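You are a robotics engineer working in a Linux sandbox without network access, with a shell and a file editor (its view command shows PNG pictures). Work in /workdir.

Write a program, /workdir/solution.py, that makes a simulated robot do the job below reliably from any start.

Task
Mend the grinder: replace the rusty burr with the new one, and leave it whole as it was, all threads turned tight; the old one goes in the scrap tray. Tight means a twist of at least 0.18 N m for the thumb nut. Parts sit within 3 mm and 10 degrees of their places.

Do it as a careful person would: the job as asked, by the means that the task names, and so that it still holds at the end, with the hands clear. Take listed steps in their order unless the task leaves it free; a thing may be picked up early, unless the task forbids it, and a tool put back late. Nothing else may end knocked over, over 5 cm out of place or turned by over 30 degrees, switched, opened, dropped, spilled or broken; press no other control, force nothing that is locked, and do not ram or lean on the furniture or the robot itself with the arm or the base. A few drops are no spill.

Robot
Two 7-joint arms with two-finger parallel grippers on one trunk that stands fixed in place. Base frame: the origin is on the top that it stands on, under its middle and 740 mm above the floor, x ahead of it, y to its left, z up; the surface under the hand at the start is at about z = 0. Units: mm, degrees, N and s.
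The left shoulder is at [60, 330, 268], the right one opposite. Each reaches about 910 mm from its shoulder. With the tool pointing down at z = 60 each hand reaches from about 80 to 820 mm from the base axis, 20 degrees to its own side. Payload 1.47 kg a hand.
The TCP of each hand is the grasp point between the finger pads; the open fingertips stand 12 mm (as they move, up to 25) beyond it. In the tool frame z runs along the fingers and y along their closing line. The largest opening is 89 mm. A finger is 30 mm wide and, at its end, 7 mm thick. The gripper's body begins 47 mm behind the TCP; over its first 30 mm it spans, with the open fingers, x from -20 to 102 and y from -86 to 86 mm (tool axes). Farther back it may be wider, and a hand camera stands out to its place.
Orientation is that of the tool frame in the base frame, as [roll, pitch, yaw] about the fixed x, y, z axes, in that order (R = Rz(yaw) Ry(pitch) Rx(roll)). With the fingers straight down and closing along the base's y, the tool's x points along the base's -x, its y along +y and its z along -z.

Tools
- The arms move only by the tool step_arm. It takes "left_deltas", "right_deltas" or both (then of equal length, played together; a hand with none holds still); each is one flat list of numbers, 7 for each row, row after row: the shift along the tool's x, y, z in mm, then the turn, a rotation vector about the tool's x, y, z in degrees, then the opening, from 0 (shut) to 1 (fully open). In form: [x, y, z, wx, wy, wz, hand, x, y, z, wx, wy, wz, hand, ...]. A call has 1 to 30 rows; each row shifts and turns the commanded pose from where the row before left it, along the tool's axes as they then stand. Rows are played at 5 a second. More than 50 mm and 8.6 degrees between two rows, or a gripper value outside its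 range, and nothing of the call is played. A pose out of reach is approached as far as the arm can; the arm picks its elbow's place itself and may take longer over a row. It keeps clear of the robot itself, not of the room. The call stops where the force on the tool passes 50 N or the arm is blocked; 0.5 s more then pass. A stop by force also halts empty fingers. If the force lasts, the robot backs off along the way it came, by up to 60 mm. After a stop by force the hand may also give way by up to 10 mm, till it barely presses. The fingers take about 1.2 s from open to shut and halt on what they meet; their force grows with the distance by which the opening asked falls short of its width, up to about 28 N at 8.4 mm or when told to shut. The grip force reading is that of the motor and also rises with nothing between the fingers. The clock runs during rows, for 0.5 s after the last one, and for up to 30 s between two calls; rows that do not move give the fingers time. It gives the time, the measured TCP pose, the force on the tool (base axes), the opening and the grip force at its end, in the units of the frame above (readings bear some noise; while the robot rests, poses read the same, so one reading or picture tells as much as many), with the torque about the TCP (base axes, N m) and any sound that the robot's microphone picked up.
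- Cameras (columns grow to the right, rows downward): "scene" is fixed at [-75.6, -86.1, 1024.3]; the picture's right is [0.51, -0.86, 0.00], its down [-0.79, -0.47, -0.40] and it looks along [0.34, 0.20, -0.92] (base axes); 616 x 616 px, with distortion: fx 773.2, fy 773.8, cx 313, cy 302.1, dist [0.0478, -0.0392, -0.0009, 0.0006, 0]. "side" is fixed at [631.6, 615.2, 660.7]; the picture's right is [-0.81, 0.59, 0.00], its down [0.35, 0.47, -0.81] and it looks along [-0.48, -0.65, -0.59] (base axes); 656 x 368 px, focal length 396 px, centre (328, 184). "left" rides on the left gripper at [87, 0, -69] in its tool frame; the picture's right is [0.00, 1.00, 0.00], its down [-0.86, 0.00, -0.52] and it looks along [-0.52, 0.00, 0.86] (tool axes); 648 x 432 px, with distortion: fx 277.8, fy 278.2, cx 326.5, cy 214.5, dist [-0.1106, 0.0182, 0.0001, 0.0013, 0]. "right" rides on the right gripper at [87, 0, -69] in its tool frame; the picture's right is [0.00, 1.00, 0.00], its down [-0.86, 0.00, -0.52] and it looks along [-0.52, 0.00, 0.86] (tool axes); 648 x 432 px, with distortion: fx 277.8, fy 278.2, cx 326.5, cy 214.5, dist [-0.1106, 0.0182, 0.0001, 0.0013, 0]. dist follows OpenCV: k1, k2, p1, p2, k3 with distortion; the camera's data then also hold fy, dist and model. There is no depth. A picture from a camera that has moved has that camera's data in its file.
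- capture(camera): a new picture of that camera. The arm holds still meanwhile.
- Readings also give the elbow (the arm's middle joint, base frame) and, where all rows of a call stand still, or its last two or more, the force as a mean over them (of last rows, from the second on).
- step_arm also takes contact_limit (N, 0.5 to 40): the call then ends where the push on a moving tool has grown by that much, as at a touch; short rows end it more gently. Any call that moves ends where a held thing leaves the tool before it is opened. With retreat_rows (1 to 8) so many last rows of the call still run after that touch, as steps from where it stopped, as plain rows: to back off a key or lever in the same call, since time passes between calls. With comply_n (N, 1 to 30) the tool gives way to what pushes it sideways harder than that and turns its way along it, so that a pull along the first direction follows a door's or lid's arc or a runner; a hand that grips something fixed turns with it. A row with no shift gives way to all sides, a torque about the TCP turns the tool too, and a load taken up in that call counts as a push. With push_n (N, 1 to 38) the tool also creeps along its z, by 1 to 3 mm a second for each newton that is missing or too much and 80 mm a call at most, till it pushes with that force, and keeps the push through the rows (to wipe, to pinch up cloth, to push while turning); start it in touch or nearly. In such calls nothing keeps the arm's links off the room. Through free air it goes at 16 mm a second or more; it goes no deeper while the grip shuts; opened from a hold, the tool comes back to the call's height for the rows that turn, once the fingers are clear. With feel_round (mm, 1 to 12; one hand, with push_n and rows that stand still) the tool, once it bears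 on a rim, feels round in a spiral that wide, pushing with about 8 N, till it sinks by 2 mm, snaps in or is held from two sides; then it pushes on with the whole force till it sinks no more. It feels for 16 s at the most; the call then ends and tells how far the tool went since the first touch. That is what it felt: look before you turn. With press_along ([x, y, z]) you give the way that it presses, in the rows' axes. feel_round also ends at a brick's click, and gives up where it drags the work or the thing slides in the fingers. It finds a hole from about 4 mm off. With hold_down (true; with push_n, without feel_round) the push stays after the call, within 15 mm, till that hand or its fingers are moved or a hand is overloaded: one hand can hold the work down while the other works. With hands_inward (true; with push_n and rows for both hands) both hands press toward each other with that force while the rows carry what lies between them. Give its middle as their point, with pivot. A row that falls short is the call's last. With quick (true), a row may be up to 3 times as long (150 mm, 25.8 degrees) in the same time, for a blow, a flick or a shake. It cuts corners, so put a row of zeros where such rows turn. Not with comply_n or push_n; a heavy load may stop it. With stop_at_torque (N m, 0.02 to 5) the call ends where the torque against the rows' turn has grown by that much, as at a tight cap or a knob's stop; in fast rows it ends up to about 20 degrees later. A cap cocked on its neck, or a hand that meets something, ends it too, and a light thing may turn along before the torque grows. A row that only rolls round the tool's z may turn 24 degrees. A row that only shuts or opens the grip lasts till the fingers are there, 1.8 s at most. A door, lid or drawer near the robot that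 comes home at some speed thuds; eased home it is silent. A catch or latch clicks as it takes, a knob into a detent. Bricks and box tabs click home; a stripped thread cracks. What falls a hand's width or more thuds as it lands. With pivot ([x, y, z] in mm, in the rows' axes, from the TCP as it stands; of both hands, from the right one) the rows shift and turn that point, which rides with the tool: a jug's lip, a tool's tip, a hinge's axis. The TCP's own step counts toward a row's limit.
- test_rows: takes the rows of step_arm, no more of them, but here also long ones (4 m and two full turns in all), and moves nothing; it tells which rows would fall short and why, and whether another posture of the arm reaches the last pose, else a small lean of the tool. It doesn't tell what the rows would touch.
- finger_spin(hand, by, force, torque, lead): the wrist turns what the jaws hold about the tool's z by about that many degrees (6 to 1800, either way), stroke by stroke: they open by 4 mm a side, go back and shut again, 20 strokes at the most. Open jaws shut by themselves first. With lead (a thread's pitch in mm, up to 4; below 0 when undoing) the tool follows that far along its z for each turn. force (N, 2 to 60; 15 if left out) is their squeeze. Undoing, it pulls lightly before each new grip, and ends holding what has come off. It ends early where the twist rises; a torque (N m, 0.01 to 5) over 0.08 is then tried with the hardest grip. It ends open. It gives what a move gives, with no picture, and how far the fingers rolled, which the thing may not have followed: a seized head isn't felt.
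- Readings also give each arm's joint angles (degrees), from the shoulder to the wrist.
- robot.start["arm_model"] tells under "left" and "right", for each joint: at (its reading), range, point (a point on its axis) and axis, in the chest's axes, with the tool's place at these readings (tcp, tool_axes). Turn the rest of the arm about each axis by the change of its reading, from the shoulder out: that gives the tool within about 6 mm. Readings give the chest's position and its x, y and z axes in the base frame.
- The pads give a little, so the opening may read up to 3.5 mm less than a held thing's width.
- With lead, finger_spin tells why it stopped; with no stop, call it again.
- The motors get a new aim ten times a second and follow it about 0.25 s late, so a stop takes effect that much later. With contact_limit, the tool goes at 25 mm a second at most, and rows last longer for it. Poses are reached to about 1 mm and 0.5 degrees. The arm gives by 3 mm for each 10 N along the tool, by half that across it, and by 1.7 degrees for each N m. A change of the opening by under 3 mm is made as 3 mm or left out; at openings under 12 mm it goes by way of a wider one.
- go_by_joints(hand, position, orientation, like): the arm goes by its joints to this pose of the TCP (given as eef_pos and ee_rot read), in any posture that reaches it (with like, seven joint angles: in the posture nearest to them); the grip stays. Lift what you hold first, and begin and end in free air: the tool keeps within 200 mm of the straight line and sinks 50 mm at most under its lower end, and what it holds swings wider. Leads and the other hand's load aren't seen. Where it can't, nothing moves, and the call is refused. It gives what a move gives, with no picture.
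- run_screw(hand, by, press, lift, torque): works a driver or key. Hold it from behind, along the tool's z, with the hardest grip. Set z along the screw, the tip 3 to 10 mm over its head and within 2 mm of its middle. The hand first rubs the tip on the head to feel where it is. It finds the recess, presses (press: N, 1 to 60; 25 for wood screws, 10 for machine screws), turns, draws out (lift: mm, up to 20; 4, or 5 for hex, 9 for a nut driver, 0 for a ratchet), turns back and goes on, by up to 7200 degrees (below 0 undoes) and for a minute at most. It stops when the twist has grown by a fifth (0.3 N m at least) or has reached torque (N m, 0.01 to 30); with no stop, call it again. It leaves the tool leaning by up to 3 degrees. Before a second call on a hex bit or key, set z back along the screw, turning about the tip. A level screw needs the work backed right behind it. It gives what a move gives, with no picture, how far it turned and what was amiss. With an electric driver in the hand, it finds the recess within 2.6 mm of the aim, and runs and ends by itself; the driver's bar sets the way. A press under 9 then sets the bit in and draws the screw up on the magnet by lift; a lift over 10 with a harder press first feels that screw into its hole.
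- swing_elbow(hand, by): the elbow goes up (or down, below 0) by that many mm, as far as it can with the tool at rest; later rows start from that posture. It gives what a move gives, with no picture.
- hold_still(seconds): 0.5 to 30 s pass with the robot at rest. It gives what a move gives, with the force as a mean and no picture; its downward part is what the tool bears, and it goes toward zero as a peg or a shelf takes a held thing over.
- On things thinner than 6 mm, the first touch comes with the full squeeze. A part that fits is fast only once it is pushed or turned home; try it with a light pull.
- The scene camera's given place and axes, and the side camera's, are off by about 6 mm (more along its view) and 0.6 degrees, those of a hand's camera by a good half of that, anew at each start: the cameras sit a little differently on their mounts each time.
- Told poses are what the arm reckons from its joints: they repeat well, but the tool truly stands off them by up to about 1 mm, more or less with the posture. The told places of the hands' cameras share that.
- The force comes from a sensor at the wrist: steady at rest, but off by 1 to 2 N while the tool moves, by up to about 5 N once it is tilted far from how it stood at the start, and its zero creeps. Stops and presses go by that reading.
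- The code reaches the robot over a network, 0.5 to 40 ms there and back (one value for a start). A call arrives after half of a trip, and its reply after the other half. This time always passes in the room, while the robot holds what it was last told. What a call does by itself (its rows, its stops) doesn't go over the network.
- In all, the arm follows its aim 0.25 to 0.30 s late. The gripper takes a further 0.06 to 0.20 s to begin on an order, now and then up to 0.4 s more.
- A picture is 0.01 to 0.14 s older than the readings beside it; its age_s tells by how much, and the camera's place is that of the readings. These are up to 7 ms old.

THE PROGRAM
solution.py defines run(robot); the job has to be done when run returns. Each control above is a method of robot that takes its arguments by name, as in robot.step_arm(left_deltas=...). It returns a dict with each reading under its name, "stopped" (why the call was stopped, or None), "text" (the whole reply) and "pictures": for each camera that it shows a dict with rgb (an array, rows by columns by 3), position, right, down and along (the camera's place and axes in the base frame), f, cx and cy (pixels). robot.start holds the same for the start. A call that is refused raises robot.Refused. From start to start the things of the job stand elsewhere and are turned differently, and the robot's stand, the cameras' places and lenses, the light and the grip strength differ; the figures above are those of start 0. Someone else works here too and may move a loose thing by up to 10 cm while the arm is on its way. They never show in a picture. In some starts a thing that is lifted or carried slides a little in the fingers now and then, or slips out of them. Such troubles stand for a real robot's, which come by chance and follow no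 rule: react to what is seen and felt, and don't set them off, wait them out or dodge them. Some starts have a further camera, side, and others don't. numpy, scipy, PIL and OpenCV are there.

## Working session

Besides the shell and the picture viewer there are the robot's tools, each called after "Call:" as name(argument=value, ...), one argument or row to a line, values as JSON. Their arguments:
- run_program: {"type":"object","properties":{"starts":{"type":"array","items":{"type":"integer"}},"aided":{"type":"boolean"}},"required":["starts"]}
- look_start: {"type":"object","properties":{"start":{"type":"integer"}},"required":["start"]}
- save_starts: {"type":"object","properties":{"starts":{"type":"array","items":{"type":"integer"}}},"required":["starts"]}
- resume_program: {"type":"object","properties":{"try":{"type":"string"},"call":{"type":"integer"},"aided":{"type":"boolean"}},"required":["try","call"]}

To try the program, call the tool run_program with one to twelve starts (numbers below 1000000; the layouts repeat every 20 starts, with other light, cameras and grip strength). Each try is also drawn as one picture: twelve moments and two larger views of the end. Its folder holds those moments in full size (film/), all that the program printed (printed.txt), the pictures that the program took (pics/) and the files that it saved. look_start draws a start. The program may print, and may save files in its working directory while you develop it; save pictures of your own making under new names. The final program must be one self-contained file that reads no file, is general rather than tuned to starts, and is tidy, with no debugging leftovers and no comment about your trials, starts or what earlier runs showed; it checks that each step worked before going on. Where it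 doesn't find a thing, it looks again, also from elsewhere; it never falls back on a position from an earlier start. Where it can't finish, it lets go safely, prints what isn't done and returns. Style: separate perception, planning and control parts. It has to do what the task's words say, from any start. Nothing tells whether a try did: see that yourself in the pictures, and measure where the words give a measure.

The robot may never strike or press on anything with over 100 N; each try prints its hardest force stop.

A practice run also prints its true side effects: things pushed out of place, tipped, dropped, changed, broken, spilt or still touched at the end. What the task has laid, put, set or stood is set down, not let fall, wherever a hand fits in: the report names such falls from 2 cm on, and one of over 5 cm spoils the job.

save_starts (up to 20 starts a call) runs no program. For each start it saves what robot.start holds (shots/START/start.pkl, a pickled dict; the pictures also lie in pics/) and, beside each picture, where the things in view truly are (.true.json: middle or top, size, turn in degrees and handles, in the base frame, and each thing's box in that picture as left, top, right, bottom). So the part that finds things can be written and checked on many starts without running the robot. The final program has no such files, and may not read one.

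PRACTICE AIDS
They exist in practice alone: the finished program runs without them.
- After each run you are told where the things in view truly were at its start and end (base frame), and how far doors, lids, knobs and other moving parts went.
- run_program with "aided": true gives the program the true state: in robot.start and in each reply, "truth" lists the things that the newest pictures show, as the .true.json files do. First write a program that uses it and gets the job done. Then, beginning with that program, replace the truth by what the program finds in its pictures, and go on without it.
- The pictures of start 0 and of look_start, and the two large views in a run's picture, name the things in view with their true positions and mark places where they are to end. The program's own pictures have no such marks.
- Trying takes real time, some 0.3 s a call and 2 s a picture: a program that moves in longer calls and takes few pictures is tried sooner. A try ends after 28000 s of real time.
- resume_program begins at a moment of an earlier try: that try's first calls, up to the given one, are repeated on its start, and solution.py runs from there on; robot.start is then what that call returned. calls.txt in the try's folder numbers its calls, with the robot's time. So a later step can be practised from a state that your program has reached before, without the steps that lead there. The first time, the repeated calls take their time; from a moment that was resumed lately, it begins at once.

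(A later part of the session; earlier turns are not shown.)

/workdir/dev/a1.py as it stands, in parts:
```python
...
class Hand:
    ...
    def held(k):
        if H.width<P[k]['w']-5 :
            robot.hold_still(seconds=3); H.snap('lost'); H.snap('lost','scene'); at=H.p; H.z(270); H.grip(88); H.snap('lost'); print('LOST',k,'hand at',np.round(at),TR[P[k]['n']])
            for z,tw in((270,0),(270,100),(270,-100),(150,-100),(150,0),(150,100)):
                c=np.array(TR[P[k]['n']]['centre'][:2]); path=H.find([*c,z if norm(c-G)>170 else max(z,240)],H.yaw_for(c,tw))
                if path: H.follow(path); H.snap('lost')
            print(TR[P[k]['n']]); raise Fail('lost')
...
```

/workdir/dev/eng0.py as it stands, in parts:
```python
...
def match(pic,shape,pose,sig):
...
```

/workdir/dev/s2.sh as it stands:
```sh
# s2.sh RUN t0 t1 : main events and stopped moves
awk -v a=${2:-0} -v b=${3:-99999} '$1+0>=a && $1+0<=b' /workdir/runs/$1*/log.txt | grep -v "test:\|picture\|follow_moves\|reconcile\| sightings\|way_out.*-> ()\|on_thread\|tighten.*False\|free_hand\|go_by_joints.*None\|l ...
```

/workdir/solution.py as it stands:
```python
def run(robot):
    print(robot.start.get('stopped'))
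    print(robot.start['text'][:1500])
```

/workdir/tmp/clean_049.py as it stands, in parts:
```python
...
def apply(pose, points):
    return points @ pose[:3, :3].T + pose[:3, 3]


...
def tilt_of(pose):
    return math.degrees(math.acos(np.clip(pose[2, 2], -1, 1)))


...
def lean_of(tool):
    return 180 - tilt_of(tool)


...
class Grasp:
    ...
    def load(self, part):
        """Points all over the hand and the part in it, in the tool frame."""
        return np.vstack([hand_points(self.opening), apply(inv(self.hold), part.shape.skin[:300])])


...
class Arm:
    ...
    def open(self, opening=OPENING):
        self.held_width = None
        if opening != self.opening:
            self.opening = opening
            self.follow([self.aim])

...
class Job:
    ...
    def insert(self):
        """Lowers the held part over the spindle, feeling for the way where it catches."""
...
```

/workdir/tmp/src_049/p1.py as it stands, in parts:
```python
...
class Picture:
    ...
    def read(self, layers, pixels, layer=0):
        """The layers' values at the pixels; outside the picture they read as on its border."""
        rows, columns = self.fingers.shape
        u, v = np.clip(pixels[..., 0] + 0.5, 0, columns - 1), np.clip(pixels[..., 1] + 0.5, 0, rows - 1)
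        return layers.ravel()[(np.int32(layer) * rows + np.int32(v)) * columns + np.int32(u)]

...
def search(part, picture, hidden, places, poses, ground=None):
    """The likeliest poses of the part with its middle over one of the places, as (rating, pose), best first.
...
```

```bash
cd /workdir && cp tmp/clean_049.py solution.py; ls runs/*/log.txt | wc -l; grep -h -c "passed its limit" runs/0[2-9]*/log.txt | sort | uniq -c; grep "passed its limit" runs/0[2-9]*/log.txt | sed 's/ J .*stopped/ stopped/' | cut -c1-210 | head -50; echo; echo "feel calls:"; grep "feel_round" runs/0[3-9]*/log.txt | grep -v "'push_n': 6" | sed 's/ J \[[^]]*\]//' | cut -c1-230 | head -70
```

```text
100
     94 0
      1 1
      2 2
      1 3
      1 4
      1 50
runs/026_start25/log.txt: 413.0    f9  [218.1 269.8 202.6 y-1 l1] err [-80.  139.6 102.6] F [-0.6 -0.7  2.9] Tz 0.02 w 26.6 stopped in row 3 (right hand): the force on the tool passed its limit  true-believed [
runs/026_start25/log.txt: 413.0 carry aside RAISED Mishap('the arm was stopped (stopped in row 3 (right hand): the force on the tool passed its limit at 50 N (the readings are from after the stop); the commande
runs/026_start25/log.txt: 413.0 lower aside RAISED Mishap('the arm was stopped (stopped in row 3 (right hand): the force on the tool passed its limit at 50 N (the readings are from after the stop); the commande
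runs/026_start25/log.txt: 413.0 set_down aside RAISED Mishap('the arm was stopped (stopped in row 3 (right hand): the force on the tool passed its limit at 50 N (the readings are from after the stop); the comma
runs/026_start28/log.txt: 448.0    f28  [514.4 -98.0 277.5 y157 l3] err [  7.   11.5 107.5] F [-0.7  0.5  1.1] Tz 0.02 w 50.7 stopped in row 28 (right hand): the force on the tool passed its limit 
runs/026_start28/log.txt: 448.0 examine new burr [510.1 -81.7 16.4 y84 t97] RAISED Mishap('the arm was stopped (stopped in row 28 (right hand): the force on the tool passed its limit at 50 N (the readings are f
runs/026_start28/log.txt: 448.0 find new burr RAISED Mishap('the arm was stopped (stopped in row 28 (right hand): the force on the tool passed its limit at 50 N (the readings are from after the stop); the comma
runs/037_start147/log.txt: 992.8    f1  [249.1 -47.9 75.1 y60 l17] err [ -1.5 -11.4  17.7] F [-0.5 -0.7 -0.1] Tz -0.02 w 48.0 stopped in row 1 (left hand): the force on the tool passed its limit a 
runs/037_start147/log.txt: 992.8 pick thumb nut Plan(aside hold[-8.6 -3.7 -7.4 y143 l147] w31+17 ROUGH n20) RAISED Mishap('the arm was stopped (stopped in row 1 (left hand): the force on the tool passed its lim
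runs/037_start147/log.txt:1021.1    f1  [246.6 -47.3 77.7 y55 l17] err [ -1.3 -12.3  18.9] F [-1.3 -1.8 -0.2] Tz -0.02 w 48.0 stopped in row 1 (left hand): the force on the tool passed its limit a 
runs/037_start147/log.txt:1021.1 pick thumb nut Plan(aside hold[-7.4 -4.2 -7.9 y146 l150] w31+17 ROUGH n20) RAISED Mishap('the arm was stopped (stopped in row 1 (left hand): the force on the tool passed its lim
runs/037_start147/log.txt:1045.3    f20  [248.9 -36.9 88.9 y60 l14] err [ 1.4  1.4 15.3] F [-0.7 -1.3  1.7] Tz 0.01 w 44.2 stopped in row 20 (left hand): the force on the tool passed its limit  
runs/037_start147/log.txt:1045.3 pick thumb nut Plan(aside hold[-7.0 -5.0 -7.9 y155 l150] w31+17 ROUGH n20) RAISED Mishap('the arm was stopped (stopped in row 20 (left hand): the force on the tool passed its li
runs/037_start147/log.txt:1068.9    f20  [248.1 -38.0 87.3 y60 l15] err [ 0.1  0.4 13.6] F [-1.4 -0.1  3. ] Tz 0.02 w 44.2 stopped in row 20 (left hand): the force on the tool passed its limit  
runs/037_start147/log.txt:1068.9 pick thumb nut Plan(aside hold[-7.7 -4.3 -7.7 y147 l148] w31+17 ROUGH n20) RAISED Mishap('the arm was stopped (stopped in row 20 (left hand): the force on the tool passed its li
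runs/037_start147/log.txt:1092.4    f20  [247.6 -39.2 87.1 y60 l15] err [-0.1 -0.7 13.4] F [-1.6  0.1  4.1] Tz 0.02 w 44.2 stopped in row 20 (left hand): the force on the tool passed its limit  
runs/037_start147/log.txt:1092.4 pick thumb nut Plan(aside hold[-7.3 -5.0 -7.8 y153 l149] w31+17 ROUGH n20) RAISED Mishap('the arm was stopped (stopped in row 20 (left hand): the force on the tool passed its li
runs/037_start147/log.txt:1116.0    f20  [248.3 -39.7 86.9 y60 l15] err [ 0.7 -1.3 13.1] F [-2.3 -0.3  4.9] Tz 0.07 w 44.2 stopped in row 20 (left hand): the force on the tool passed its limit  
runs/037_start147/log.txt:1116.0 pick thumb nut Plan(aside hold[-8.1 -3.2 -7.8 y143 l149] w31+17 ROUGH n20) RAISED Mishap('the arm was stopped (stopped in row 20 (left hand): the force on the tool passed its li
runs/037_start147/log.txt:1139.6    f20  [248.6 -37.7 87.0 y60 l16] err [ 0.8  0.4 13.7] F [-0.4 -0.7  2.3] Tz 0.01 w 44.2 stopped in row 20 (left hand): the force on the tool passed its limit  
runs/037_start147/log.txt:1139.6 pick thumb nut Plan(aside hold[-7.6 -4.3 -7.8 y146 l149] w31+17 ROUGH n20) RAISED Mishap('the arm was stopped (stopped in row 20 (left hand): the force on the tool passed its li
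runs/037_start147/log.txt:1163.0    f20  [247.3 -40.3 86.9 y60 l15] err [-0.5 -2.  13.5] F [0.5 0.9 3.6] Tz 0.02 w 44.2 stopped in row 20 (left hand): the force on the tool passed its limit  
runs/037_start147/log.txt:1163.0 pick thumb nut Plan(aside hold[-7.0 -4.9 -7.9 y153 l150] w31+17 ROUGH n20) RAISED Mishap('the arm was stopped (stopped in row 20 (left hand): the force on the tool passed its li
runs/037_start147/log.txt:1186.3    f20  [247.5 -39.3 87.0 y60 l16] err [-0.3 -1.  13.2] F [-0.7 -0.2  4. ] Tz 0.02 w 44.2 stopped in row 20 (left hand): the force on the tool passed its limit  
runs/037_start147/log.txt:1186.3 pick thumb nut Plan(aside hold[-7.3 -4.9 -7.8 y150 l149] w31+17 ROUGH n20) RAISED Mishap('the arm was stopped (stopped in row 20 (left hand): the force on the tool passed its li
runs/037_start147/log.txt:1209.8    f20  [246.5 -39.4 87.1 y60 l15] err [-1.1 -1.  13.6] F [-0.1  0.6  3.7] Tz 0.01 w 44.2 stopped in row 20 (left hand): the force on the tool passed its limit  
runs/037_start147/log.txt:1209.8 pick thumb nut Plan(aside hold[-8.2 -3.1 -7.8 y142 l149] w31+17 ROUGH n20) RAISED Mishap('the arm was stopped (stopped in row 20 (left hand): the force on the tool passed its li
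runs/037_start147/log.txt:1233.2    f20  [247.4 -40.3 87.0 y60 l16] err [-0.4 -1.9 13.1] F [-0.4 -0.4  2.8] Tz 0.01 w 44.2 stopped in row 20 (left hand): the force on the tool passed its limit  
runs/037_start147/log.txt:1233.2 pick thumb nut Plan(aside hold[-7.1 -4.8 -7.9 y150 l149] w31+17 ROUGH n20) RAISED Mishap('the arm was stopped (stopped in row 20 (left hand): the force on the tool passed its li
runs/037_start147/log.txt:1256.6    f20  [247.8 -39.6 87.2 y60 l16] err [ 0.2 -1.2 13.4] F [-0.3 -0.2  3.3] Tz 0.02 w 44.2 stopped in row 20 (left hand): the force on the tool passed its limit  
runs/037_start147/log.txt:1256.6 pick thumb nut Plan(aside hold[-8.3 -3.1 -7.7 y141 l148] w31+17 ROUGH n20) RAISED Mishap('the arm was stopped (stopped in row 20 (left hand): the force on the tool passed its li
runs/037_start147/log.txt:1279.9    f20  [246.9 -39.6 87.3 y59 l16] err [-0.7 -1.3 13.6] F [0.  1.1 3.9] Tz 0.01 w 44.2 stopped in row 20 (left hand): the force on the tool passed its limit  
runs/037_start147/log.txt:1279.9 pick thumb nut Plan(aside hold[-7.1 -4.9 -7.9 y154 l149] w31+17 ROUGH n20) RAISED Mishap('the arm was stopped (stopped in row 20 (left hand): the force on the tool passed its li
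runs/037_start147/log.txt:1312.5    f29  [246.2 -40.4 85.8 y60 l16] err [-1.5 -1.6 12.4] F [-1.4  0.7  3.6] Tz -0.01 w 44.2 stopped in row 29 (left hand): the force on the tool passed its limit  
runs/037_start147/log.txt:1312.5 pick thumb nut Plan(aside hold[-7.0 -4.9 -7.9 y152 l150] w31+17 ROUGH n29) RAISED Mishap('the arm was stopped (stopped in row 29 (left hand): the force on the tool passed its li
runs/037_start147/log.txt:1337.9    f1  [253.0 -47.4 84.4 y58 l16] err [  4.7 -11.7  25.6] F [-0.2 -1.7 -0.4] Tz 0.02 w 48.0 stopped in row 1 (left hand): the force on the tool passed its limit a 
runs/037_start147/log.txt:1337.9 pick thumb nut Plan(aside hold[-7.5 -4.3 -7.8 y149 l149] w31+17 ROUGH n20) RAISED Mishap('the arm was stopped (stopped in row 1 (left hand): the force on the tool passed its lim
runs/037_start147/log.txt:1365.2    f1  [251.2 -47.1 84.0 y59 l16] err [  3.  -11.4  25.5] F [-0.6 -4.  -0.7] Tz -0.09 w 48.0 stopped in row 1 (left hand): the force on the tool passed its limit a 
runs/037_start147/log.txt:1365.2 pick thumb nut Plan(aside hold[-8.0 -3.1 -7.9 y143 l150] w31+17 ROUGH n20) RAISED Mishap('the arm was stopped (stopped in row 1 (left hand): the force on the tool passed its lim
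runs/037_start147/log.txt:1389.4    f20  [248.3 -39.1 87.6 y60 l15] err [ 0.3 -0.8 14. ] F [-0.2 -0.1  3. ] Tz 0.02 w 44.2 stopped in row 20 (left hand): the force on the tool passed its limit  
runs/037_start147/log.txt:1389.4 pick thumb nut Plan(aside hold[-7.3 -4.9 -7.8 y150 l149] w31+17 ROUGH n20) RAISED Mishap('the arm was stopped (stopped in row 20 (left hand): the force on the tool passed its li
runs/037_start147/log.txt:1412.8    f20  [247.3 -39.1 86.8 y60 l16] err [-0.1 -0.9 13.4] F [-0.2 -0.6  3. ] Tz 0.01 w 44.2 stopped in row 20 (left hand): the force on the tool passed its limit  
runs/037_start147/log.txt:1412.8 pick thumb nut Plan(aside hold[-8.0 -2.7 -8.0 y146 l150] w30+17 ROUGH n20) RAISED Mishap('the arm was stopped (stopped in row 20 (left hand): the force on the tool passed its li
runs/037_start147/log.txt:1439.1    f1  [251.0 -48.6 83.8 y58 l16] err [  2.5 -11.9  24.6] F [-1.3 -3.2 -0.2] Tz 0.01 w 47.7 stopped in row 1 (left hand): the force on the tool passed its limit a 
runs/037_start147/log.txt:1439.1 pick thumb nut Plan(aside hold[-8.3 -3.1 -7.7 y139 l148] w31+17 ROUGH n20) RAISED Mishap('the arm was stopped (stopped in row 1 (left hand): the force on the tool passed its lim
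runs/037_start147/log.txt:1467.8    f1  [250.1 -45.7 79.1 y58 l16] err [ 2.  -9.2 20. ] F [-1.7 -1.9  4.3] Tz 0.04 w 48.0 stopped in row 1 (left hand): the force on the tool passed its limit a 
runs/037_start147/log.txt:1467.8 pick thumb nut Plan(aside hold[-8.4 -3.1 -7.7 y139 l148] w31+17 ROUGH n20) RAISED Mishap('the arm was stopped (stopped in row 1 (left hand): the force on the tool passed its lim
runs/037_start147/log.txt:1497.0    f1  [252.2 -44.8 78.7 y61 l17] err [ 3.9 -8.6 19.9] F [-1.7 -1.5  4.6] Tz -0.01 w 48.0 stopped in row 1 (left hand): the force on the tool passed its limit a 
runs/037_start147/log.txt:1497.0 pick thumb nut Plan(aside hold[-8.3 -3.2 -7.7 y143 l148] w31+17 ROUGH n20) RAISED Mishap('the arm was stopped (stopped in row 1 (left hand): the force on the tool passed its lim
runs/037_start147/log.txt:1525.6    f1  [249.4 -41.6 77.3 y56 l17] err [ 1.7 -6.6 18.7] F [ 1.6  5.4 14.6] Tz -0.04 w 48.0 stopped in row 1 (left hand): the force on the tool passed its limit a 

feel calls:
runs/032_start105/log.txt: 308.3    f2 {'push_n': 5, 'feel_round': 3.0} [220.7 270.8 133.9 y-90 l0] err [ -0.1   1.  -27.9] F [-1.1 -0.4  0.4] Tz 0.02 w 17.3 stopped in row 2 (right hand): it sank and bears again, or is held fro t
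runs/032_start114/log.txt: 282.8    f2 {'push_n': 5, 'feel_round': 3.0} [269.5 120.6 133.7 y-90 l0] err [  0.    1.4 -42.4] F [1.  0.1 1.5] Tz 0.0 w 17.2 stopped in row 2 (right hand): it sank and bears again, or is held fro true-
runs/032_start115/log.txt: 317.9    f2 {'push_n': 5, 'feel_round': 3.0} [270.0 119.3 136.9 y180 l1] err [  0.8  -0.8 -35.8] F [1.2 0.5 0.5] Tz 0.0 w 17.3 stopped in row 2 (right hand): it sank and bears again, or is held fro true-
runs/032_start116/log.txt: 301.0    f2 {'push_n': 5, 'feel_round': 3.0} [269.7 120.5 134.2 y-90 l0] err [  0.8   0.4 -12.9] F [0.6 0.  1.1] Tz -0.01 w 17.3 stopped in row 2 (right hand): it sank and bears again, or is held fro tru
runs/032_start119/log.txt: 322.6    f2 {'push_n': 5, 'feel_round': 3.0} [219.8 120.6 159.8 y0 l0] err [ -0.8   0.2 -27.8] F [-0.3 -0.8  0.6] Tz -0.01 w 24.8 stopped in row 2 (right hand): it sank and bears again, or is held fro tr
runs/033_start102/log.txt: 444.2    f2 {'push_n': 5, 'feel_round': 3.0} [219.7 270.5 133.5 y-0 l0] err [ -0.7   0.4 -33.9] F [-1.3  0.3  0.4] Tz 0.0 w 17.3 stopped in row 2 (right hand): it sank and bears again, or is held fro tru
runs/033_start104/log.txt: 345.4    f2 {'push_n': 5, 'feel_round': 3.0} [220.7 170.5 133.3 y-180 l1] err [  0.8  -0.4 -26.2] F [ 0.2 -0.7  0.3] Tz -0.02 w 17.2 stopped in row 2 (right hand): it sank and bears again, or is held fro
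runs/037_start100/log.txt: 513.8    f2 {'push_n': 5, 'feel_round': 3.0} [269.5 120.2 134.1 y-90 l0] err [  0.3   0.9 -55. ] F [0.5 3.3 0.2] Tz 0.0 w 17.3  true-believed [ 0.4 -0.3  0.7] tilt 1 yaw 180.0
runs/037_start101/log.txt: 442.5    f2 {'push_n': 5, 'feel_round': 3.0} [168.0 120.1 158.9 y177 l0] err [ -2.1  -0.7 -28.8] F [ 0.2 -3.8  7.2] Tz 0.03 w 24.8  true-believed [ 1.6 -0.1  0.8] tilt 0 yaw 177.0
runs/037_start107/log.txt: 436.4    f2 {'push_n': 5, 'feel_round': 3.0} [271.3 69.7 159.8 y135 l0] err [ -0.3  -1.4 -29. ] F [-0.5 -0.8  1.1] Tz -0.01 w 24.8 stopped in row 2 (right hand): it sank and bears again, or is held fro t
runs/039_start101/log.txt: 311.1    f2 {'push_n': 5, 'feel_round': 3.0} [168.6 120.5 134.8 y0 l0] err [ -0.6  -0.4 -50.2] F [-4.  -1.1  0.7] Tz -0.01 w 17.3  true-believed [ 0.8 -0.5  1. ] tilt 1 yaw 90.0
runs/039_start103/log.txt: 545.0    f2 {'push_n': 5, 'feel_round': 3.0} [270.8 119.3 176.4 y91 l1] err [ 0.1 -1.4 -8.6] F [-0.3  0.4  0.5] Tz -0.02 w 22.0 stopped in row 2 (right hand): it sank and bears again, or is held fro true
runs/039_start118/log.txt: 643.6    f2 {'push_n': 5, 'feel_round': 3.0} [219.4 121.0 136.1 y0 l0] err [ -0.4  -0.2 -48.9] F [-2.3 -2.2  0.9] Tz -0.01 w 17.3  true-believed [ 0.1 -0.8  0.7] tilt 1 yaw 91.0
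runs/040_start121/log.txt: 707.3    f2 {'push_n': 5, 'feel_round': 3.0} [170.6 120.6 137.4 y-90 l0] err [ -0.3   0.8 -33.3] F [ 0.6  4.2 -3. ] Tz 0.01 w 17.2  true-believed [-0.4 -0.2  0.3] tilt 0 yaw -90.0
runs/040_start126/log.txt: 368.8    f2 {'push_n': 5, 'feel_round': 3.0} [270.8 271.5 133.9 y-90 l1] err [ -0.3   0.7 -57.4] F [-1.1  3.1  2.8] Tz 0.01 w 17.2  true-believed [-1.1 -1.7 -0.4] tilt 1 yaw 180.0
runs/040_start129/log.txt: 740.0    f2 {'push_n': 5, 'feel_round': 3.0} [270.2 120.0 159.4 y-135 l1] err [  0.1   0.  -14.8] F [1.  1.  0.9] Tz -0.03 w 26.7 stopped in row 2 (right hand): it sank and bears again, or is held fro tr
runs/041_start204/log.txt: 331.6    f2 {'push_n': 5, 'feel_round': 3.0} [220.4 169.4 159.1 y-178 l0] err [-0.7  0.5 -8.1] F [2.1 2.5 1.7] Tz 0.0 w 25.0  
runs/041_start205/log.txt: 339.1    f2 {'push_n': 5, 'feel_round': 3.0} [221.3 270.2 134.1 y180 l0] err [ -0.1  -1.4 -51.7] F [-1.8 -1.5  4.5] Tz 0.02 w 17.2  
runs/041_start208/log.txt: 329.9    f2 {'push_n': 5, 'feel_round': 3.0} [220.3 70.0 159.2 y-0 l1] err [  0.2  -1.  -27.9] F [0.  0.  0.6] Tz -0.01 w 24.9 stopped in row 2 (right hand): it sank and bears again, or is held fro 
runs/041_start208/log.txt: 366.9    f2 {'push_n': 5, 'feel_round': 3.0} [219.9 70.8 176.9 y-90 l0] err [ 0.  -0.6 -9.8] F [-0.1 -0.9  0.5] Tz 0.01 w 22.4 stopped in row 2 (right hand): it sank and bears again, or is held fro 
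runs/041_start209/log.txt: 307.7    f2 {'push_n': 5, 'feel_round': 3.0} [268.6 120.1 159.4 y-180 l0] err [  0.1  -0.2 -28.1] F [-0.2 -0.1  0.1] Tz 0.02 w 25.0 stopped in row 2 (right hand): it sank and bears again, or is held fro 
runs/041_start210/log.txt: 404.6    f2 {'push_n': 5, 'feel_round': 3.0} [270.5 172.1 175.7 y-90 l1] err [ 0.9  1.8 -6.7] F [ 0.8  6.1 -1.3] Tz -0.01 w 22.0  
runs/041_start211/log.txt: 287.8    f2 {'push_n': 5, 'feel_round': 3.0} [219.4 170.5 157.7 y180 l0] err [ -0.2  -0.2 -69.8] F [-0.4 -3.4  0.1] Tz 0.0 w 17.2  
runs/042_start124/log.txt: 555.7    f2 {'push_n': 5, 'feel_round': 3.0} [219.4 171.1 133.8 y-90 l0] err [ -0.6   1.2 -49.4] F [0.6 0.4 0.7] Tz 0.01 w 17.3 stopped in row 2 (right hand): it sank and bears again, or is held fro true
runs/043_start125/log.txt: 729.9    f2 {'push_n': 5, 'feel_round': 3.0} [220.5 269.1 133.2 y-90 l1] err [  1.6  -1.7 -51.1] F [0.9 3.5 2.5] Tz -0.01 w 17.1  true-believed [-0.4 -0.4  0.1] tilt 0 yaw 180.0
runs/043_start125/log.txt:1004.5    f2 {'push_n': 5, 'feel_round': 3.0} [219.7 270.2 176.2 y-91 l0] err [ 0.8 -0.  -9.2] F [ 1.1 -0.5  0.5] Tz 0.01 w 22.4 stopped in row 2 (right hand): it sank and bears again, or is held fro true
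runs/043_start134/log.txt:1003.6    f2 {'push_n': 5, 'feel_round': 3.0} [268.2 119.7 159.1 y2 l0] err [ -3.3  -0.8 -28.5] F [ 4.6 -1.2  4.1] Tz 0.11 w 26.8  true-believed [0.5 0.2 0.6] tilt 0 yaw 151.0
runs/048_start214/log.txt: 297.2    f2 {'push_n': 5, 'feel_round': 3.0} [270.6 120.7 136.1 y180 l0] err [  0.9   0.2 -53.7] F [4.1 0.4 0.2] Tz 0.03 w 17.2  
runs/048_start214/log.txt: 336.7    f2 {'push_n': 5, 'feel_round': 3.0} [270.3 120.5 165.4 y-178 l1] err [ 0.1  0.  -1.2] F [ 0.5 -0.7  1.7] Tz 0.03 w 25.2 stopped in row 2 (right hand): it sank and bears again, or is held fro 
runs/048_start218/log.txt: 414.1    f2 {'push_n': 5, 'feel_round': 3.0} [220.5 119.6 159.7 y-0 l1] err [  0.2  -1.1 -27.9] F [1.  1.3 4.1] Tz 0.0 w 25.2  
runs/048_start219/log.txt: 340.9    f2 {'push_n': 5, 'feel_round': 3.0} [220.3 119.9 160.2 y-180 l0] err [ -0.7  -0.8 -28.3] F [-0.6 -0.5  0.7] Tz 0.0 w 24.8 stopped in row 2 (right hand): it sank and bears again, or is held fro 
runs/048_start262/log.txt: 359.8    f2 {'push_n': 5, 'feel_round': 3.0} [220.1 270.4 160.0 y-135 l0] err [ -0.2  -0.4 -28. ] F [0.  0.3 0.4] Tz 0.03 w 24.8 stopped in row 2 (right hand): it sank and bears again, or is held fro 
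```

```bash
cd /workdir && W=230 bash dev/s2.sh 048_start221 300 340 >/dev/null; awk '$1+0>=336 && $1+0<=366' runs/048_start221/log.txt | grep -v "test:" | sed 's/ J \[[^]]*\]//' | cut -c1-200; ls runs/*/p0*.pkl | wc -l; ls dev
```

```text
 336.4    f1  [171.0 119.0 250.2 y-90 l0] err [ 0.3 -0.7 -0.1] F [-0.2 -0.3  0. ] Tz -0.01 w 44.5  
 336.4 picture 19
 336.4 sighting_on_spindle crank pic19 -> (0.48 [171.4 119.9 149.7 y-90 t0]) cpu0.4
 336.4 insert -> None cpu0.5
 336.4 plan thumb nut seat [170.7 119.7 250.3 y90 t180] -> Plan(seat hold[-0.0 0.0 27.0 y-135 l0] w27+17 n9) cpu0.1
 339.0    f7  [333.1 122.1 163.4 y-105 l0] err [1.7 0.6 1.8] F [-0.1 -0.5  0.5] Tz 0.0 w 44.5  
 343.1    f2 {'contact_limit': 12} [332.2 122.1 73.5 y-105 l0] err [0.8 0.6 0.5] F [-0.1 -0.1  0. ] Tz 0.0 w 44.5  
 343.1 picture 20
 343.1 confirm thumb nut pic20 [331.4 121.5 1.0 y30 t0] -> [331.6 121.7 1.0 y30 t0] 0.86 
 343.1 follow_moves pic20 -> False cpu0.1
 344.6    f1 {'contact_limit': 10} [332.2 122.4 58.9 y-105 l0] err [0.6 0.7 0.9] F [-0.3  0.1  0.2] Tz 0.0 w 44.5  
 345.3    f1  [332.0 122.3 57.8 y-105 l0] err [ 0.4  0.6 -0.2] F [0.  0.  0.2] Tz 0.0 w 44.5  
 346.1    f1  [332.1 120.8 57.8 y-105 l0] err [ 0.5 -0.9 -0.2] F [ 0.  -0.1  0.3] Tz 0.0 w 44.5  
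 346.8    f1  [331.3 121.6 57.9 y-105 l0] err [-0.3 -0.1 -0.1] F [-0.1 -0.2  0.3] Tz 0.0 w 44.5  
 348.8    f7 {'contact_limit': 6} [331.1 122.1 27.9 y-105 l0] err [-0.5  0.4 -0.1] F [-0.1 -0.4 -0.2] Tz 0.01 w 44.5  
 350.1    f1  [330.9 121.6 28.2 y-105 l0] err [-0.7 -0.1  0.2] F [-0.1 -0.2  0.2] Tz 0.0 w 0.0  
 350.1 pick thumb nut Plan(seat hold[-0.0 0.0 27.0 y-135 l0] w27+17 n9) RAISED Mishap('the fingers closed to 0 mm instead of 27')
 351.2    f1  [330.8 121.6 28.1 y-105 l0] err [-0.8 -0.1  0.1] F [-0.1 -0.1  0.2] Tz 0.0 w 11.9  
 352.6    f4  [331.4 121.7 73.3 y-105 l0] err [-0.2 -0.   0.3] F [ 0.   0.2 -0.2] Tz 0.0 w 11.9  
 353.9    f1  [331.5 121.8 73.3 y-105 l0] err [-0.1  0.1  0.3] F [0. 0. 0.] Tz 0.0 w 43.9  
 353.9 free_hand -> None cpu0.0
 356.5    f7  [331.2 121.3 260.6 y-96 l0] err [-0.4 -0.4  0.6] F [-0.4 -0.2 -0.3] Tz 0.0 w 43.9  
 356.5 picture 21
 356.5 sightings thumb nut pic21 [331.6 121.7   0. ] 250 -> ((0.91 [360.6 167.3 1.0 y0 t0]) (0.67 [358.1 173.2 14.0 y130 t90]) (0.55 [360.6 161.8 14.0 y-97 t90])) cpu0.4
 358.9    f6  [360.1 167.7 101.8 y-96 l0] err [-0.5  0.4 -0.7] F [-0.1  0.1  0.1] Tz 0.0 w 43.9  
 358.9 picture 22
 362.6    f15  [360.2 167.8 102.8 y164 l0] err [-0.4  0.5  0.3] F [-0.2  0.   0.3] Tz 0.0 w 43.9  
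 362.6 picture 23
 365.6    f12  [360.4 167.3 102.3 y89 l0] err [-0.2 -0.  -0.2] F [-0.4 -0.2  0.3] Tz 0.0 w 43.9  
 365.6 picture 24
 365.6 sightings thumb nut pic22 [360.6 167.3  10.8] 48 -> ((0.88 [362.3 168.1 1.0 y0 t0]) (0.63 [365.5 167.0 13.8 y137 t90]) (0.62 [360.6 167.0 13.8 y61 t90])) cpu0.3
 365.6 sightings thumb nut pic23 [360.6 167.3  10.8] 48 -> ((0.78 [362.3 168.3 1.0 y-0 t0]) (0.57 [363.5 172.1 14.0 y108 t90]) (0.51 [356.1 167.6 14.3 y178 t94])) cpu0.3
 365.6 sightings thumb nut pic24 [360.6 167.3  10.8] 48 -> ((0.89 [362.5 167.7 1.0 y0 t0]) (0.67 [360.0 168.9 13.6 y-60 t90]) (0.61 [365.1 168.5 14.1 y61 t91])) cpu0.3
 365.6 reconcile thumb nut (pic22 pic23 pic24) ([362.3 168.1 1.0 y0 t0] [365.5 167.0 13.8 y137 t90] [360.6 167.0 13.8 y61 t90]) -> (0.84 [362.4 168.1 1.0 y0 t0]) cpu0.8
 365.6 examine thumb nut [360.6 167.3 1.0 y0 t0] -> (0.84 [362.4 168.1 1.0 y30 t0]) cpu2.5
 365.6 find thumb nut -> None cpu3.5
 365.6 plan thumb nut seat [360.6 167.3 102.5 y-91 t180] -> Plan(seat hold[0.0 0.0 27.0 y-135 l0] w27+17 n24) cpu0.1
4862
a1.py
a2.py
base.py
build.sh
crop.py
drop.py
drop2.py
e1.py
e10.py
e11.py
e12.py
e13.py
e14.py
e15.py
e2.py
e3.py
e4.py
e5.py
e6.py
e7.py
e8.py
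e9.py
ed.py
eng0.py
h0.py
h1.py
last.py
lay.py
lib.py
met.py
pk2png.py
probe.py
s2.sh
sheet.py
show.sh
slips.py
t1.py
t10.py
t11.py
t12.py
t13.py
t14.py
t15.py
t16.py
t17.py
t18.py
t19.py
t2.py
t20.py
t3.py
t4.py
t5.py
t6.py
t7.py
t8.py
t9.py
tail.py
v.py
```

```bash
cd /workdir && cat dev/slips.py | head -30; cat dev/base.py | head -40; cat > dev/slide0.py <<'EOF'
import glob,pickle,sys,numpy as np
sys.path.insert(0,'/workdir')
import importlib.util
spec=importlib.util.spec_from_file_location('S','/workdir/tmp/clean_049.py'); S=importlib.util.module_from_spec(spec); sys.modules['S']=S; spec.loader.exec_module(S)
N={'thumb nut':S.NUT,'grinder crank':S.CRANK,'hopper lid':S.LID,'rusty burr':S.OLD_BURR,'new burr':S.NEW_BURR}
out=[]
for f in sorted(glob.glob('/workdir/runs/0[2-9]*/p*.pkl')):
    try: d=pickle.load(open(f,'rb'))
    except Exception: continue
    if d['tool'] is None or not d['truth'] or d['opening']>30: continue
    tool=d['tool']
    if S.lean_of(tool)>2: continue
    for n,p in N.items():
        t=d['truth'].get(n)
        if not t or p.name not in d['poses']: continue
        b=d['poses'][p.name]
        if S.tilt_of(b)>3 or np.linalg.norm(b[:3,3]+p.grip*S.UP-tool[:3,3])>8: continue
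        e=np.array(t['centre'])-S.apply(b,p.shape.middle)
        out.append((f,n,e,t.get('tilt'),t.get('yaw')))
pickle.dump(out,open('/workdir/tmp/held.pkl','wb'))
print(len(out))
for n in N:
    z=np.array([o[2][2] for o in out if o[1]==n]); print(n,len(z),np.round(np.percentile(z,[5,50,95]),1))
for o in out:
    if np.linalg.norm(o[2])>3 or o[3]>4: print(o[0][14:],o[1],o[2].round(1),o[3],o[4])
EOF
python dev/slide0.py
```

```text
import glob,re,sys
for f in sorted(glob.glob('/workdir/runs/*/log.txt')):
    if f.split('/')[3][:3]<sys.argv[1]: continue
    L=[l for l in open(f) if 'test:' not in l]; last=None; seen=-9
    for i,l in enumerate(L):
        if ' pick ' in l and '-> True' in l: last=i
        if 'slipped' in l and last is not None and float(l.split()[0])!=seen:
            seen=float(l.split()[0]); p0=[x for x in L[:last] if re.match(r' *[\d.]+ +f\d',x)][-1]; p1=[x for x in L[:i] if re.match(r' *[\d.]+ +f\d',x)][-1]
            g=lambda x:re.search(r'\[([-\d. ]+) y[-\d]+ l(\d+)',x).groups()
            nxt=[x.split('->')[1].strip()[:50] for x in L[i:] if ('examine' in x or 'sighting_on' in x) and '->' in x][:2]
            print(f.split('/')[3],re.search(r'pick (\w+)',L[last]).group(1),l.split()[1],'dt%.1f'%(seen-float(L[last].split()[0])),g(p0),'->',g(p1)[0],nxt)
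import math, pickle, os
import numpy as np
from scipy.spatial.transform import Rotation as Rot

def down(yaw, lean=0.0):
    """tool pointing down; yaw 0: camera toward the robot (-x), closing along y"""
    R0 = np.array([[-1,0,0],[0,1,0],[0,0,-1.]])
    return Rot.from_euler('z', yaw, degrees=True).as_matrix() @ R0 @ Rot.from_euler('y', lean, degrees=True).as_matrix()

class Arm:
    def __init__(s, robot, side):
        s.r, s.side = robot, side
        s.take(robot.start); s.cp, s.cR = s.p.copy(), s.R.copy()
        s.grip = min(1.0, s.width/88.7)
        s.n = 0
    def take(s, rep):
        s.rep = rep
        s.p = np.array(rep[s.side+'_eef_pos'], float)
        s.R = Rot.from_euler('xyz', rep[s.side+'_ee_rot'], degrees=True).as_matrix()
        s.width = rep[s.side+'_grip_width']
    def rows(s, p, R, grip, step=40., turn=8.):
        p = np.array(p, float)
        rv = Rot.from_matrix(s.cR.T @ R).as_rotvec()
        n = max(1, math.ceil(np.linalg.norm(p-s.cp)/step), math.ceil(np.degrees(np.linalg.norm(rv))/turn))
        out = []
        for i in range(n):
            Ri = s.cR @ Rot.from_rotvec(rv*i/n).as_matrix()
            out.append([*(Ri.T @ (p-s.cp)/n), *np.degrees(rv/n), grip])
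        return out
    def play(s, rows, **kw):
        for i in range(0, len(rows), 30):
            rep = s.r.step_arm(**{s.side+'_deltas': [float(v) for r in rows[i:i+30] for v in r]}, **kw)
            s.take(rep)
            if rep['stopped']:
                (print('STOPPED', rep['stopped'][:200]) if 'as was asked' not in rep['stopped'] else 0); break
        return rep
    def go(s, p, R=None, grip=None, step=40., turn=8., **kw):
        if grip is not None: s.grip = grip
        R = s.cR if R is None else R
        c0 = s.cp.copy(); p=np.array(p,float)Traceback (most recent call last):
  File "/workdir/dev/slide0.py", line 10, in <module>
    if d['tool'] is None or not d['truth'] or d['opening']>30: continue
       ~^^^^^^^^
TypeError: list indices must be integers or slices, not str
```

```bash
cd /workdir && sed -i "s/    if d\['tool'\] is None/    if not isinstance(d,dict) or 'poses' not in d or d['tool'] is None/" dev/slide0.py && python dev/slide0.py; echo; echo "hand height at end of insertion minus nominal:"; python - <<'EOF'
import glob,re
import numpy as np
nom={'new':134,'lid':160,'crank':177}
res={k:[] for k in nom}
for f in sorted(glob.glob('/workdir/runs/0[3-9]*/log.txt')):
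    L=open(f).read().splitlines(); part=None
    for i,l in enumerate(L):
        m=re.search(r' pick (\w+)',l)
        if m: part=m.group(1)
        if ' carry seat ->' in l and part in nom:
            zs=[]
            for x in L[i+1:i+30]:
                if ' insert ' in x or 'RAISED' in x: break
                m=re.match(r" *[\d.]+ +f\d+ \{[^}]*\} \[([-\d.]+) ([-\d.]+) ([-\d.]+)",x)
                if m: zs.append(float(m.group(3))-nom[part])
            if zs:
                res[part].append(zs[-1])
                if zs[-1]>2.5 or len(zs)>1: print(f[14:26],part,np.round(zs,1))
for k,v in res.items(): print(k,len(v),np.round(np.percentile(v,[0,5,50,95,100]),1))
EOF
```

```text
245
thumb nut 52 [-1.5 -0.3  0.8]
grinder crank 59 [-6.3 -3.2 -0.2]
hopper lid 68 [-3.2 -0.2  0.6]
rusty burr 52 [-4.6 -0.2  1. ]
new burr 14 [-0.8  0.2  0.7]
025_start20/p007.pkl thumb nut [-0.3 -0.6 -3.5] 0 -165.0
025_start20/p009.pkl grinder crank [ 0.6 -2.3 -4.1] 6 -60.0
025_start21/p012.pkl grinder crank [ 0.  -2.3 -6.3] 9 -89.0
025_start21/p016.pkl rusty burr [-0.3 -0.5 -4.8] 1 -121.0
025_start21/p017.pkl rusty burr [-0.  -0.  -4.3] 1 -119.0
026_start22/p009.pkl grinder crank [-2.3 -0.2 -3.8] 7 -179.0
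026_start22/p011.pkl hopper lid [ 1.1 -1.  -7.1] 1 -120.0
026_start22/p013.pkl rusty burr [ 0.5 -0.9 -4.1] 0 -121.0
026_start23/p009.pkl grinder crank [-2.1 -0.7 -2.2] 5 -150.0
026_start25/p013.pkl rusty burr [ 1.4  0.1 -3.7] 0 -120.0
026_start25/p014.pkl rusty burr [ 1.4  0.1 -3.7] 0 -120.0
026_start26/p009.pkl grinder crank [ 1.6 -1.6 -4.1] 5 -89.0
026_start27/p012.pkl grinder crank [ 1.7  0.4 -2.4] 6 1.0
026_start27/p013.pkl grinder crank [ 0.7  0.4 -3.4] 6 1.0
026_start28/p009.pkl grinder crank [-1.9 -0.1 -3.4] 6 151.0
026_start29/p011.pkl grinder crank [-0.  -1.1 -4.5] 9 -90.0
027_start24/p009.pkl grinder crank [-1.2  0.4 -1.3] 5 180.0
027_start29/p012.pkl grinder crank [ 1.4  0.3 -3.9] 6 -59.0
027_start30/p009.pkl grinder crank [ 2.3  0.3 -3.1] 7 0.0
027_start31/p021.pkl rusty burr [ 0.2  0.2 -4.6] 1 -121.0
027_start31/p022.pkl rusty burr [-0.  -0.1 -4.7] 1 -120.0
027_start33/p011.pkl grinder crank [ 1.7 -1.8 -2.8] 6 -90.0
027_start34/p009.pkl grinder crank [ 2.  -0.9 -3.2] 5 -59.0
032_start105/p009.pkl grinder crank [ 0.2 -2.2 -3.3] 5 -89.0
032_start115/p009.pkl grinder crank [-2.7 -0.4 -5.2] 7 -179.0
032_start115/p013.pkl rusty burr [ 0.8 -1.  -4.2] 0 -120.0
032_start117/p009.pkl grinder crank [-2.7  1.2 -2.4] 7 150.0
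032_start119/p009.pkl grinder crank [-1.5  2.1 -7.1] 11 121.0
032_start119/p011.pkl hopper lid [-0.1 -0.1 -3. ] 0 -150.0
032_start137/p009.pkl grinder crank [-0.9 -0.1 -4.5] 6 151.0
032_start138/p009.pkl grinder crank [-0.7  0.4 -4.2] 7 150.0
032_start152/p010.pkl grinder crank [-0.4 -1.2 -3.1] 6 -120.0
032_start33/p009.pkl grinder crank [-2.1  0.  -2.4] 6 -179.0
033_start102/p009.pkl grinder crank [-1.3 -0.5 -2.6] 6 -180.0
033_start104/p009.pkl grinder crank [-2.5 -0.6 -3.5] 4 -179.0
033_start107/p023.pkl grinder crank [ 1.9 -1.4 -4.1] 8 0.0
037_start104/p009.pkl grinder crank [-2.9 -0.7 -2.4] 5 -179.0
037_start118/p015.pkl hopper lid [-0.4  0.2 -6.7] 1 -150.0
039_start101/p009.pkl grinder crank [-1.3 -2.1 -2.2] 3 -120.0
039_start202/p011.pkl grinder crank [-3.1 -0.4 -6.3] 10 -180.0
040_start120/p009.pkl grinder crank [-2.   0.9 -2.3] 5 120.0
040_start120/p101.pkl rusty burr [ 2.7 -1.2 -0.6] 2 -93.0
040_start120/p116.pkl hopper lid [ 2.2 -1.1 -0.5] 6 120.0
040_start124/p016.pkl grinder crank [-2.6  0.1 -3.6] 8 -180.0
040_start126/p014.pkl grinder crank [ 2.8  1.3 -7.3] 13 30.0
040_start128/p020.pkl grinder crank [-2.8 -0.6 -4.2] 9 -180.0
040_start128/p022.pkl hopper lid [ 0.3  0.1 -3.3] 0 -30.0
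040_start129/p011.pkl grinder crank [ 0.5 -1.6 -3.7] 8 -90.0
040_start129/p023.pkl rusty burr [ 2.4 -0.4 -2.6] 2 -117.0
042_start124/p011.pkl grinder crank [-2.6  0.3 -4.4] 8 180.0
042_start128/p015.pkl grinder crank [-3.  -0.3 -4.4] 9 180.0
043_start124/p020.pkl grinder crank [-2.5 -0.2 -4.1] 9 -179.0
043_start128/p011.pkl grinder crank [-3.1 -0.5 -4.6] 9 -180.0
043_start130/p011.pkl grinder crank [ 2.7  0.2 -6.7] 13 0.0
043_start131/p026.pkl grinder crank [ 2.   0.7 -4.3] 8 30.0
043_start132/p077.pkl grinder crank [ 2.1  0.2 -4. ] 8 0.0
043_start132/p088.pkl rusty burr [-0.2 -1.1 -5.3] 1 -146.0
043_start133/p011.pkl grinder crank [-2.4  0.4 -4.4] 8 -180.0
043_start134/p011.pkl grinder crank [-3.   1.1 -4. ] 9 150.0
050_start224/p009.pkl grinder crank [-2.9 -0.2 -3.2] 7 180.0
050_start224/p011.pkl hopper lid [ -2.    0.7 -10.7] 0 -149.0

hand height at end of insertion minus nominal:
032_start105 new [27.8 -0.1 -0.1]
032_start114 new [42.1 -0.3 -0.3]
032_start115 new [38.7  2.9  2.8]
032_start116 new [13.1  0.2  0.2]
032_start119 lid [27.6 -0.2 -0.2]
033_start102 new [33.4 -0.5 -0.5]
033_start104 new [25.5 -0.7 -0.7]
037_start100 new [55.1  0.1 -0.4]
037_start101 lid [27.7 -1.1 -1.1]
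037_start107 lid [28.8 -0.2 -0.2]
039_start101 new [51.   0.8 -0.5]
039_start103 crank [ 8.  -0.6 -0.6]
039_start118 new [51.   2.1 -0.8]
040_start121 new [36.7  3.4 -0.4]
040_start126 new [57.3 -0.1  0. ]
040_start129 lid [14.2 -0.6 -0.6]
041_start204 lid [ 7.2 -0.9 -1.2]
041_start205 new [51.8  0.1  0.1]
041_start208 lid [27.1 -0.8 -0.8]
041_start208 crank [ 9.7 -0.1 -0.1]
041_start209 lid [27.5 -0.6 -0.6]
041_start210 crank [ 5.4 -1.3 -1.3]
041_start211 new [93.5 23.7  0.1]
042_start124 new [49.2 -0.2 -0.2]
042_start128 new [3.1]
043_start125 new [50.3 -0.8 -0.8]
043_start125 crank [ 8.4 -0.8 -0.8]
043_start128 new [3.5]
043_start134 lid [27.6 -0.9 -0.9]
048_start213 lid [4.2]
048_start214 new [55.8  2.1  0.2]
048_start214 lid [6.6 5.4 5.4]
048_start215 lid [5.]
048_start218 lid [27.6 -0.3 -0.3]
048_start219 lid [28.5  0.2  0.2]
048_start262 lid [28.  0.  0.]
new 66 [-1.5 -0.8 -0.2  0.8  3.5]
lid 63 [-1.2 -0.9 -0.2  0.8  5.4]
crank 62 [-1.7 -1.  -0.1  1.3  1.6]
```

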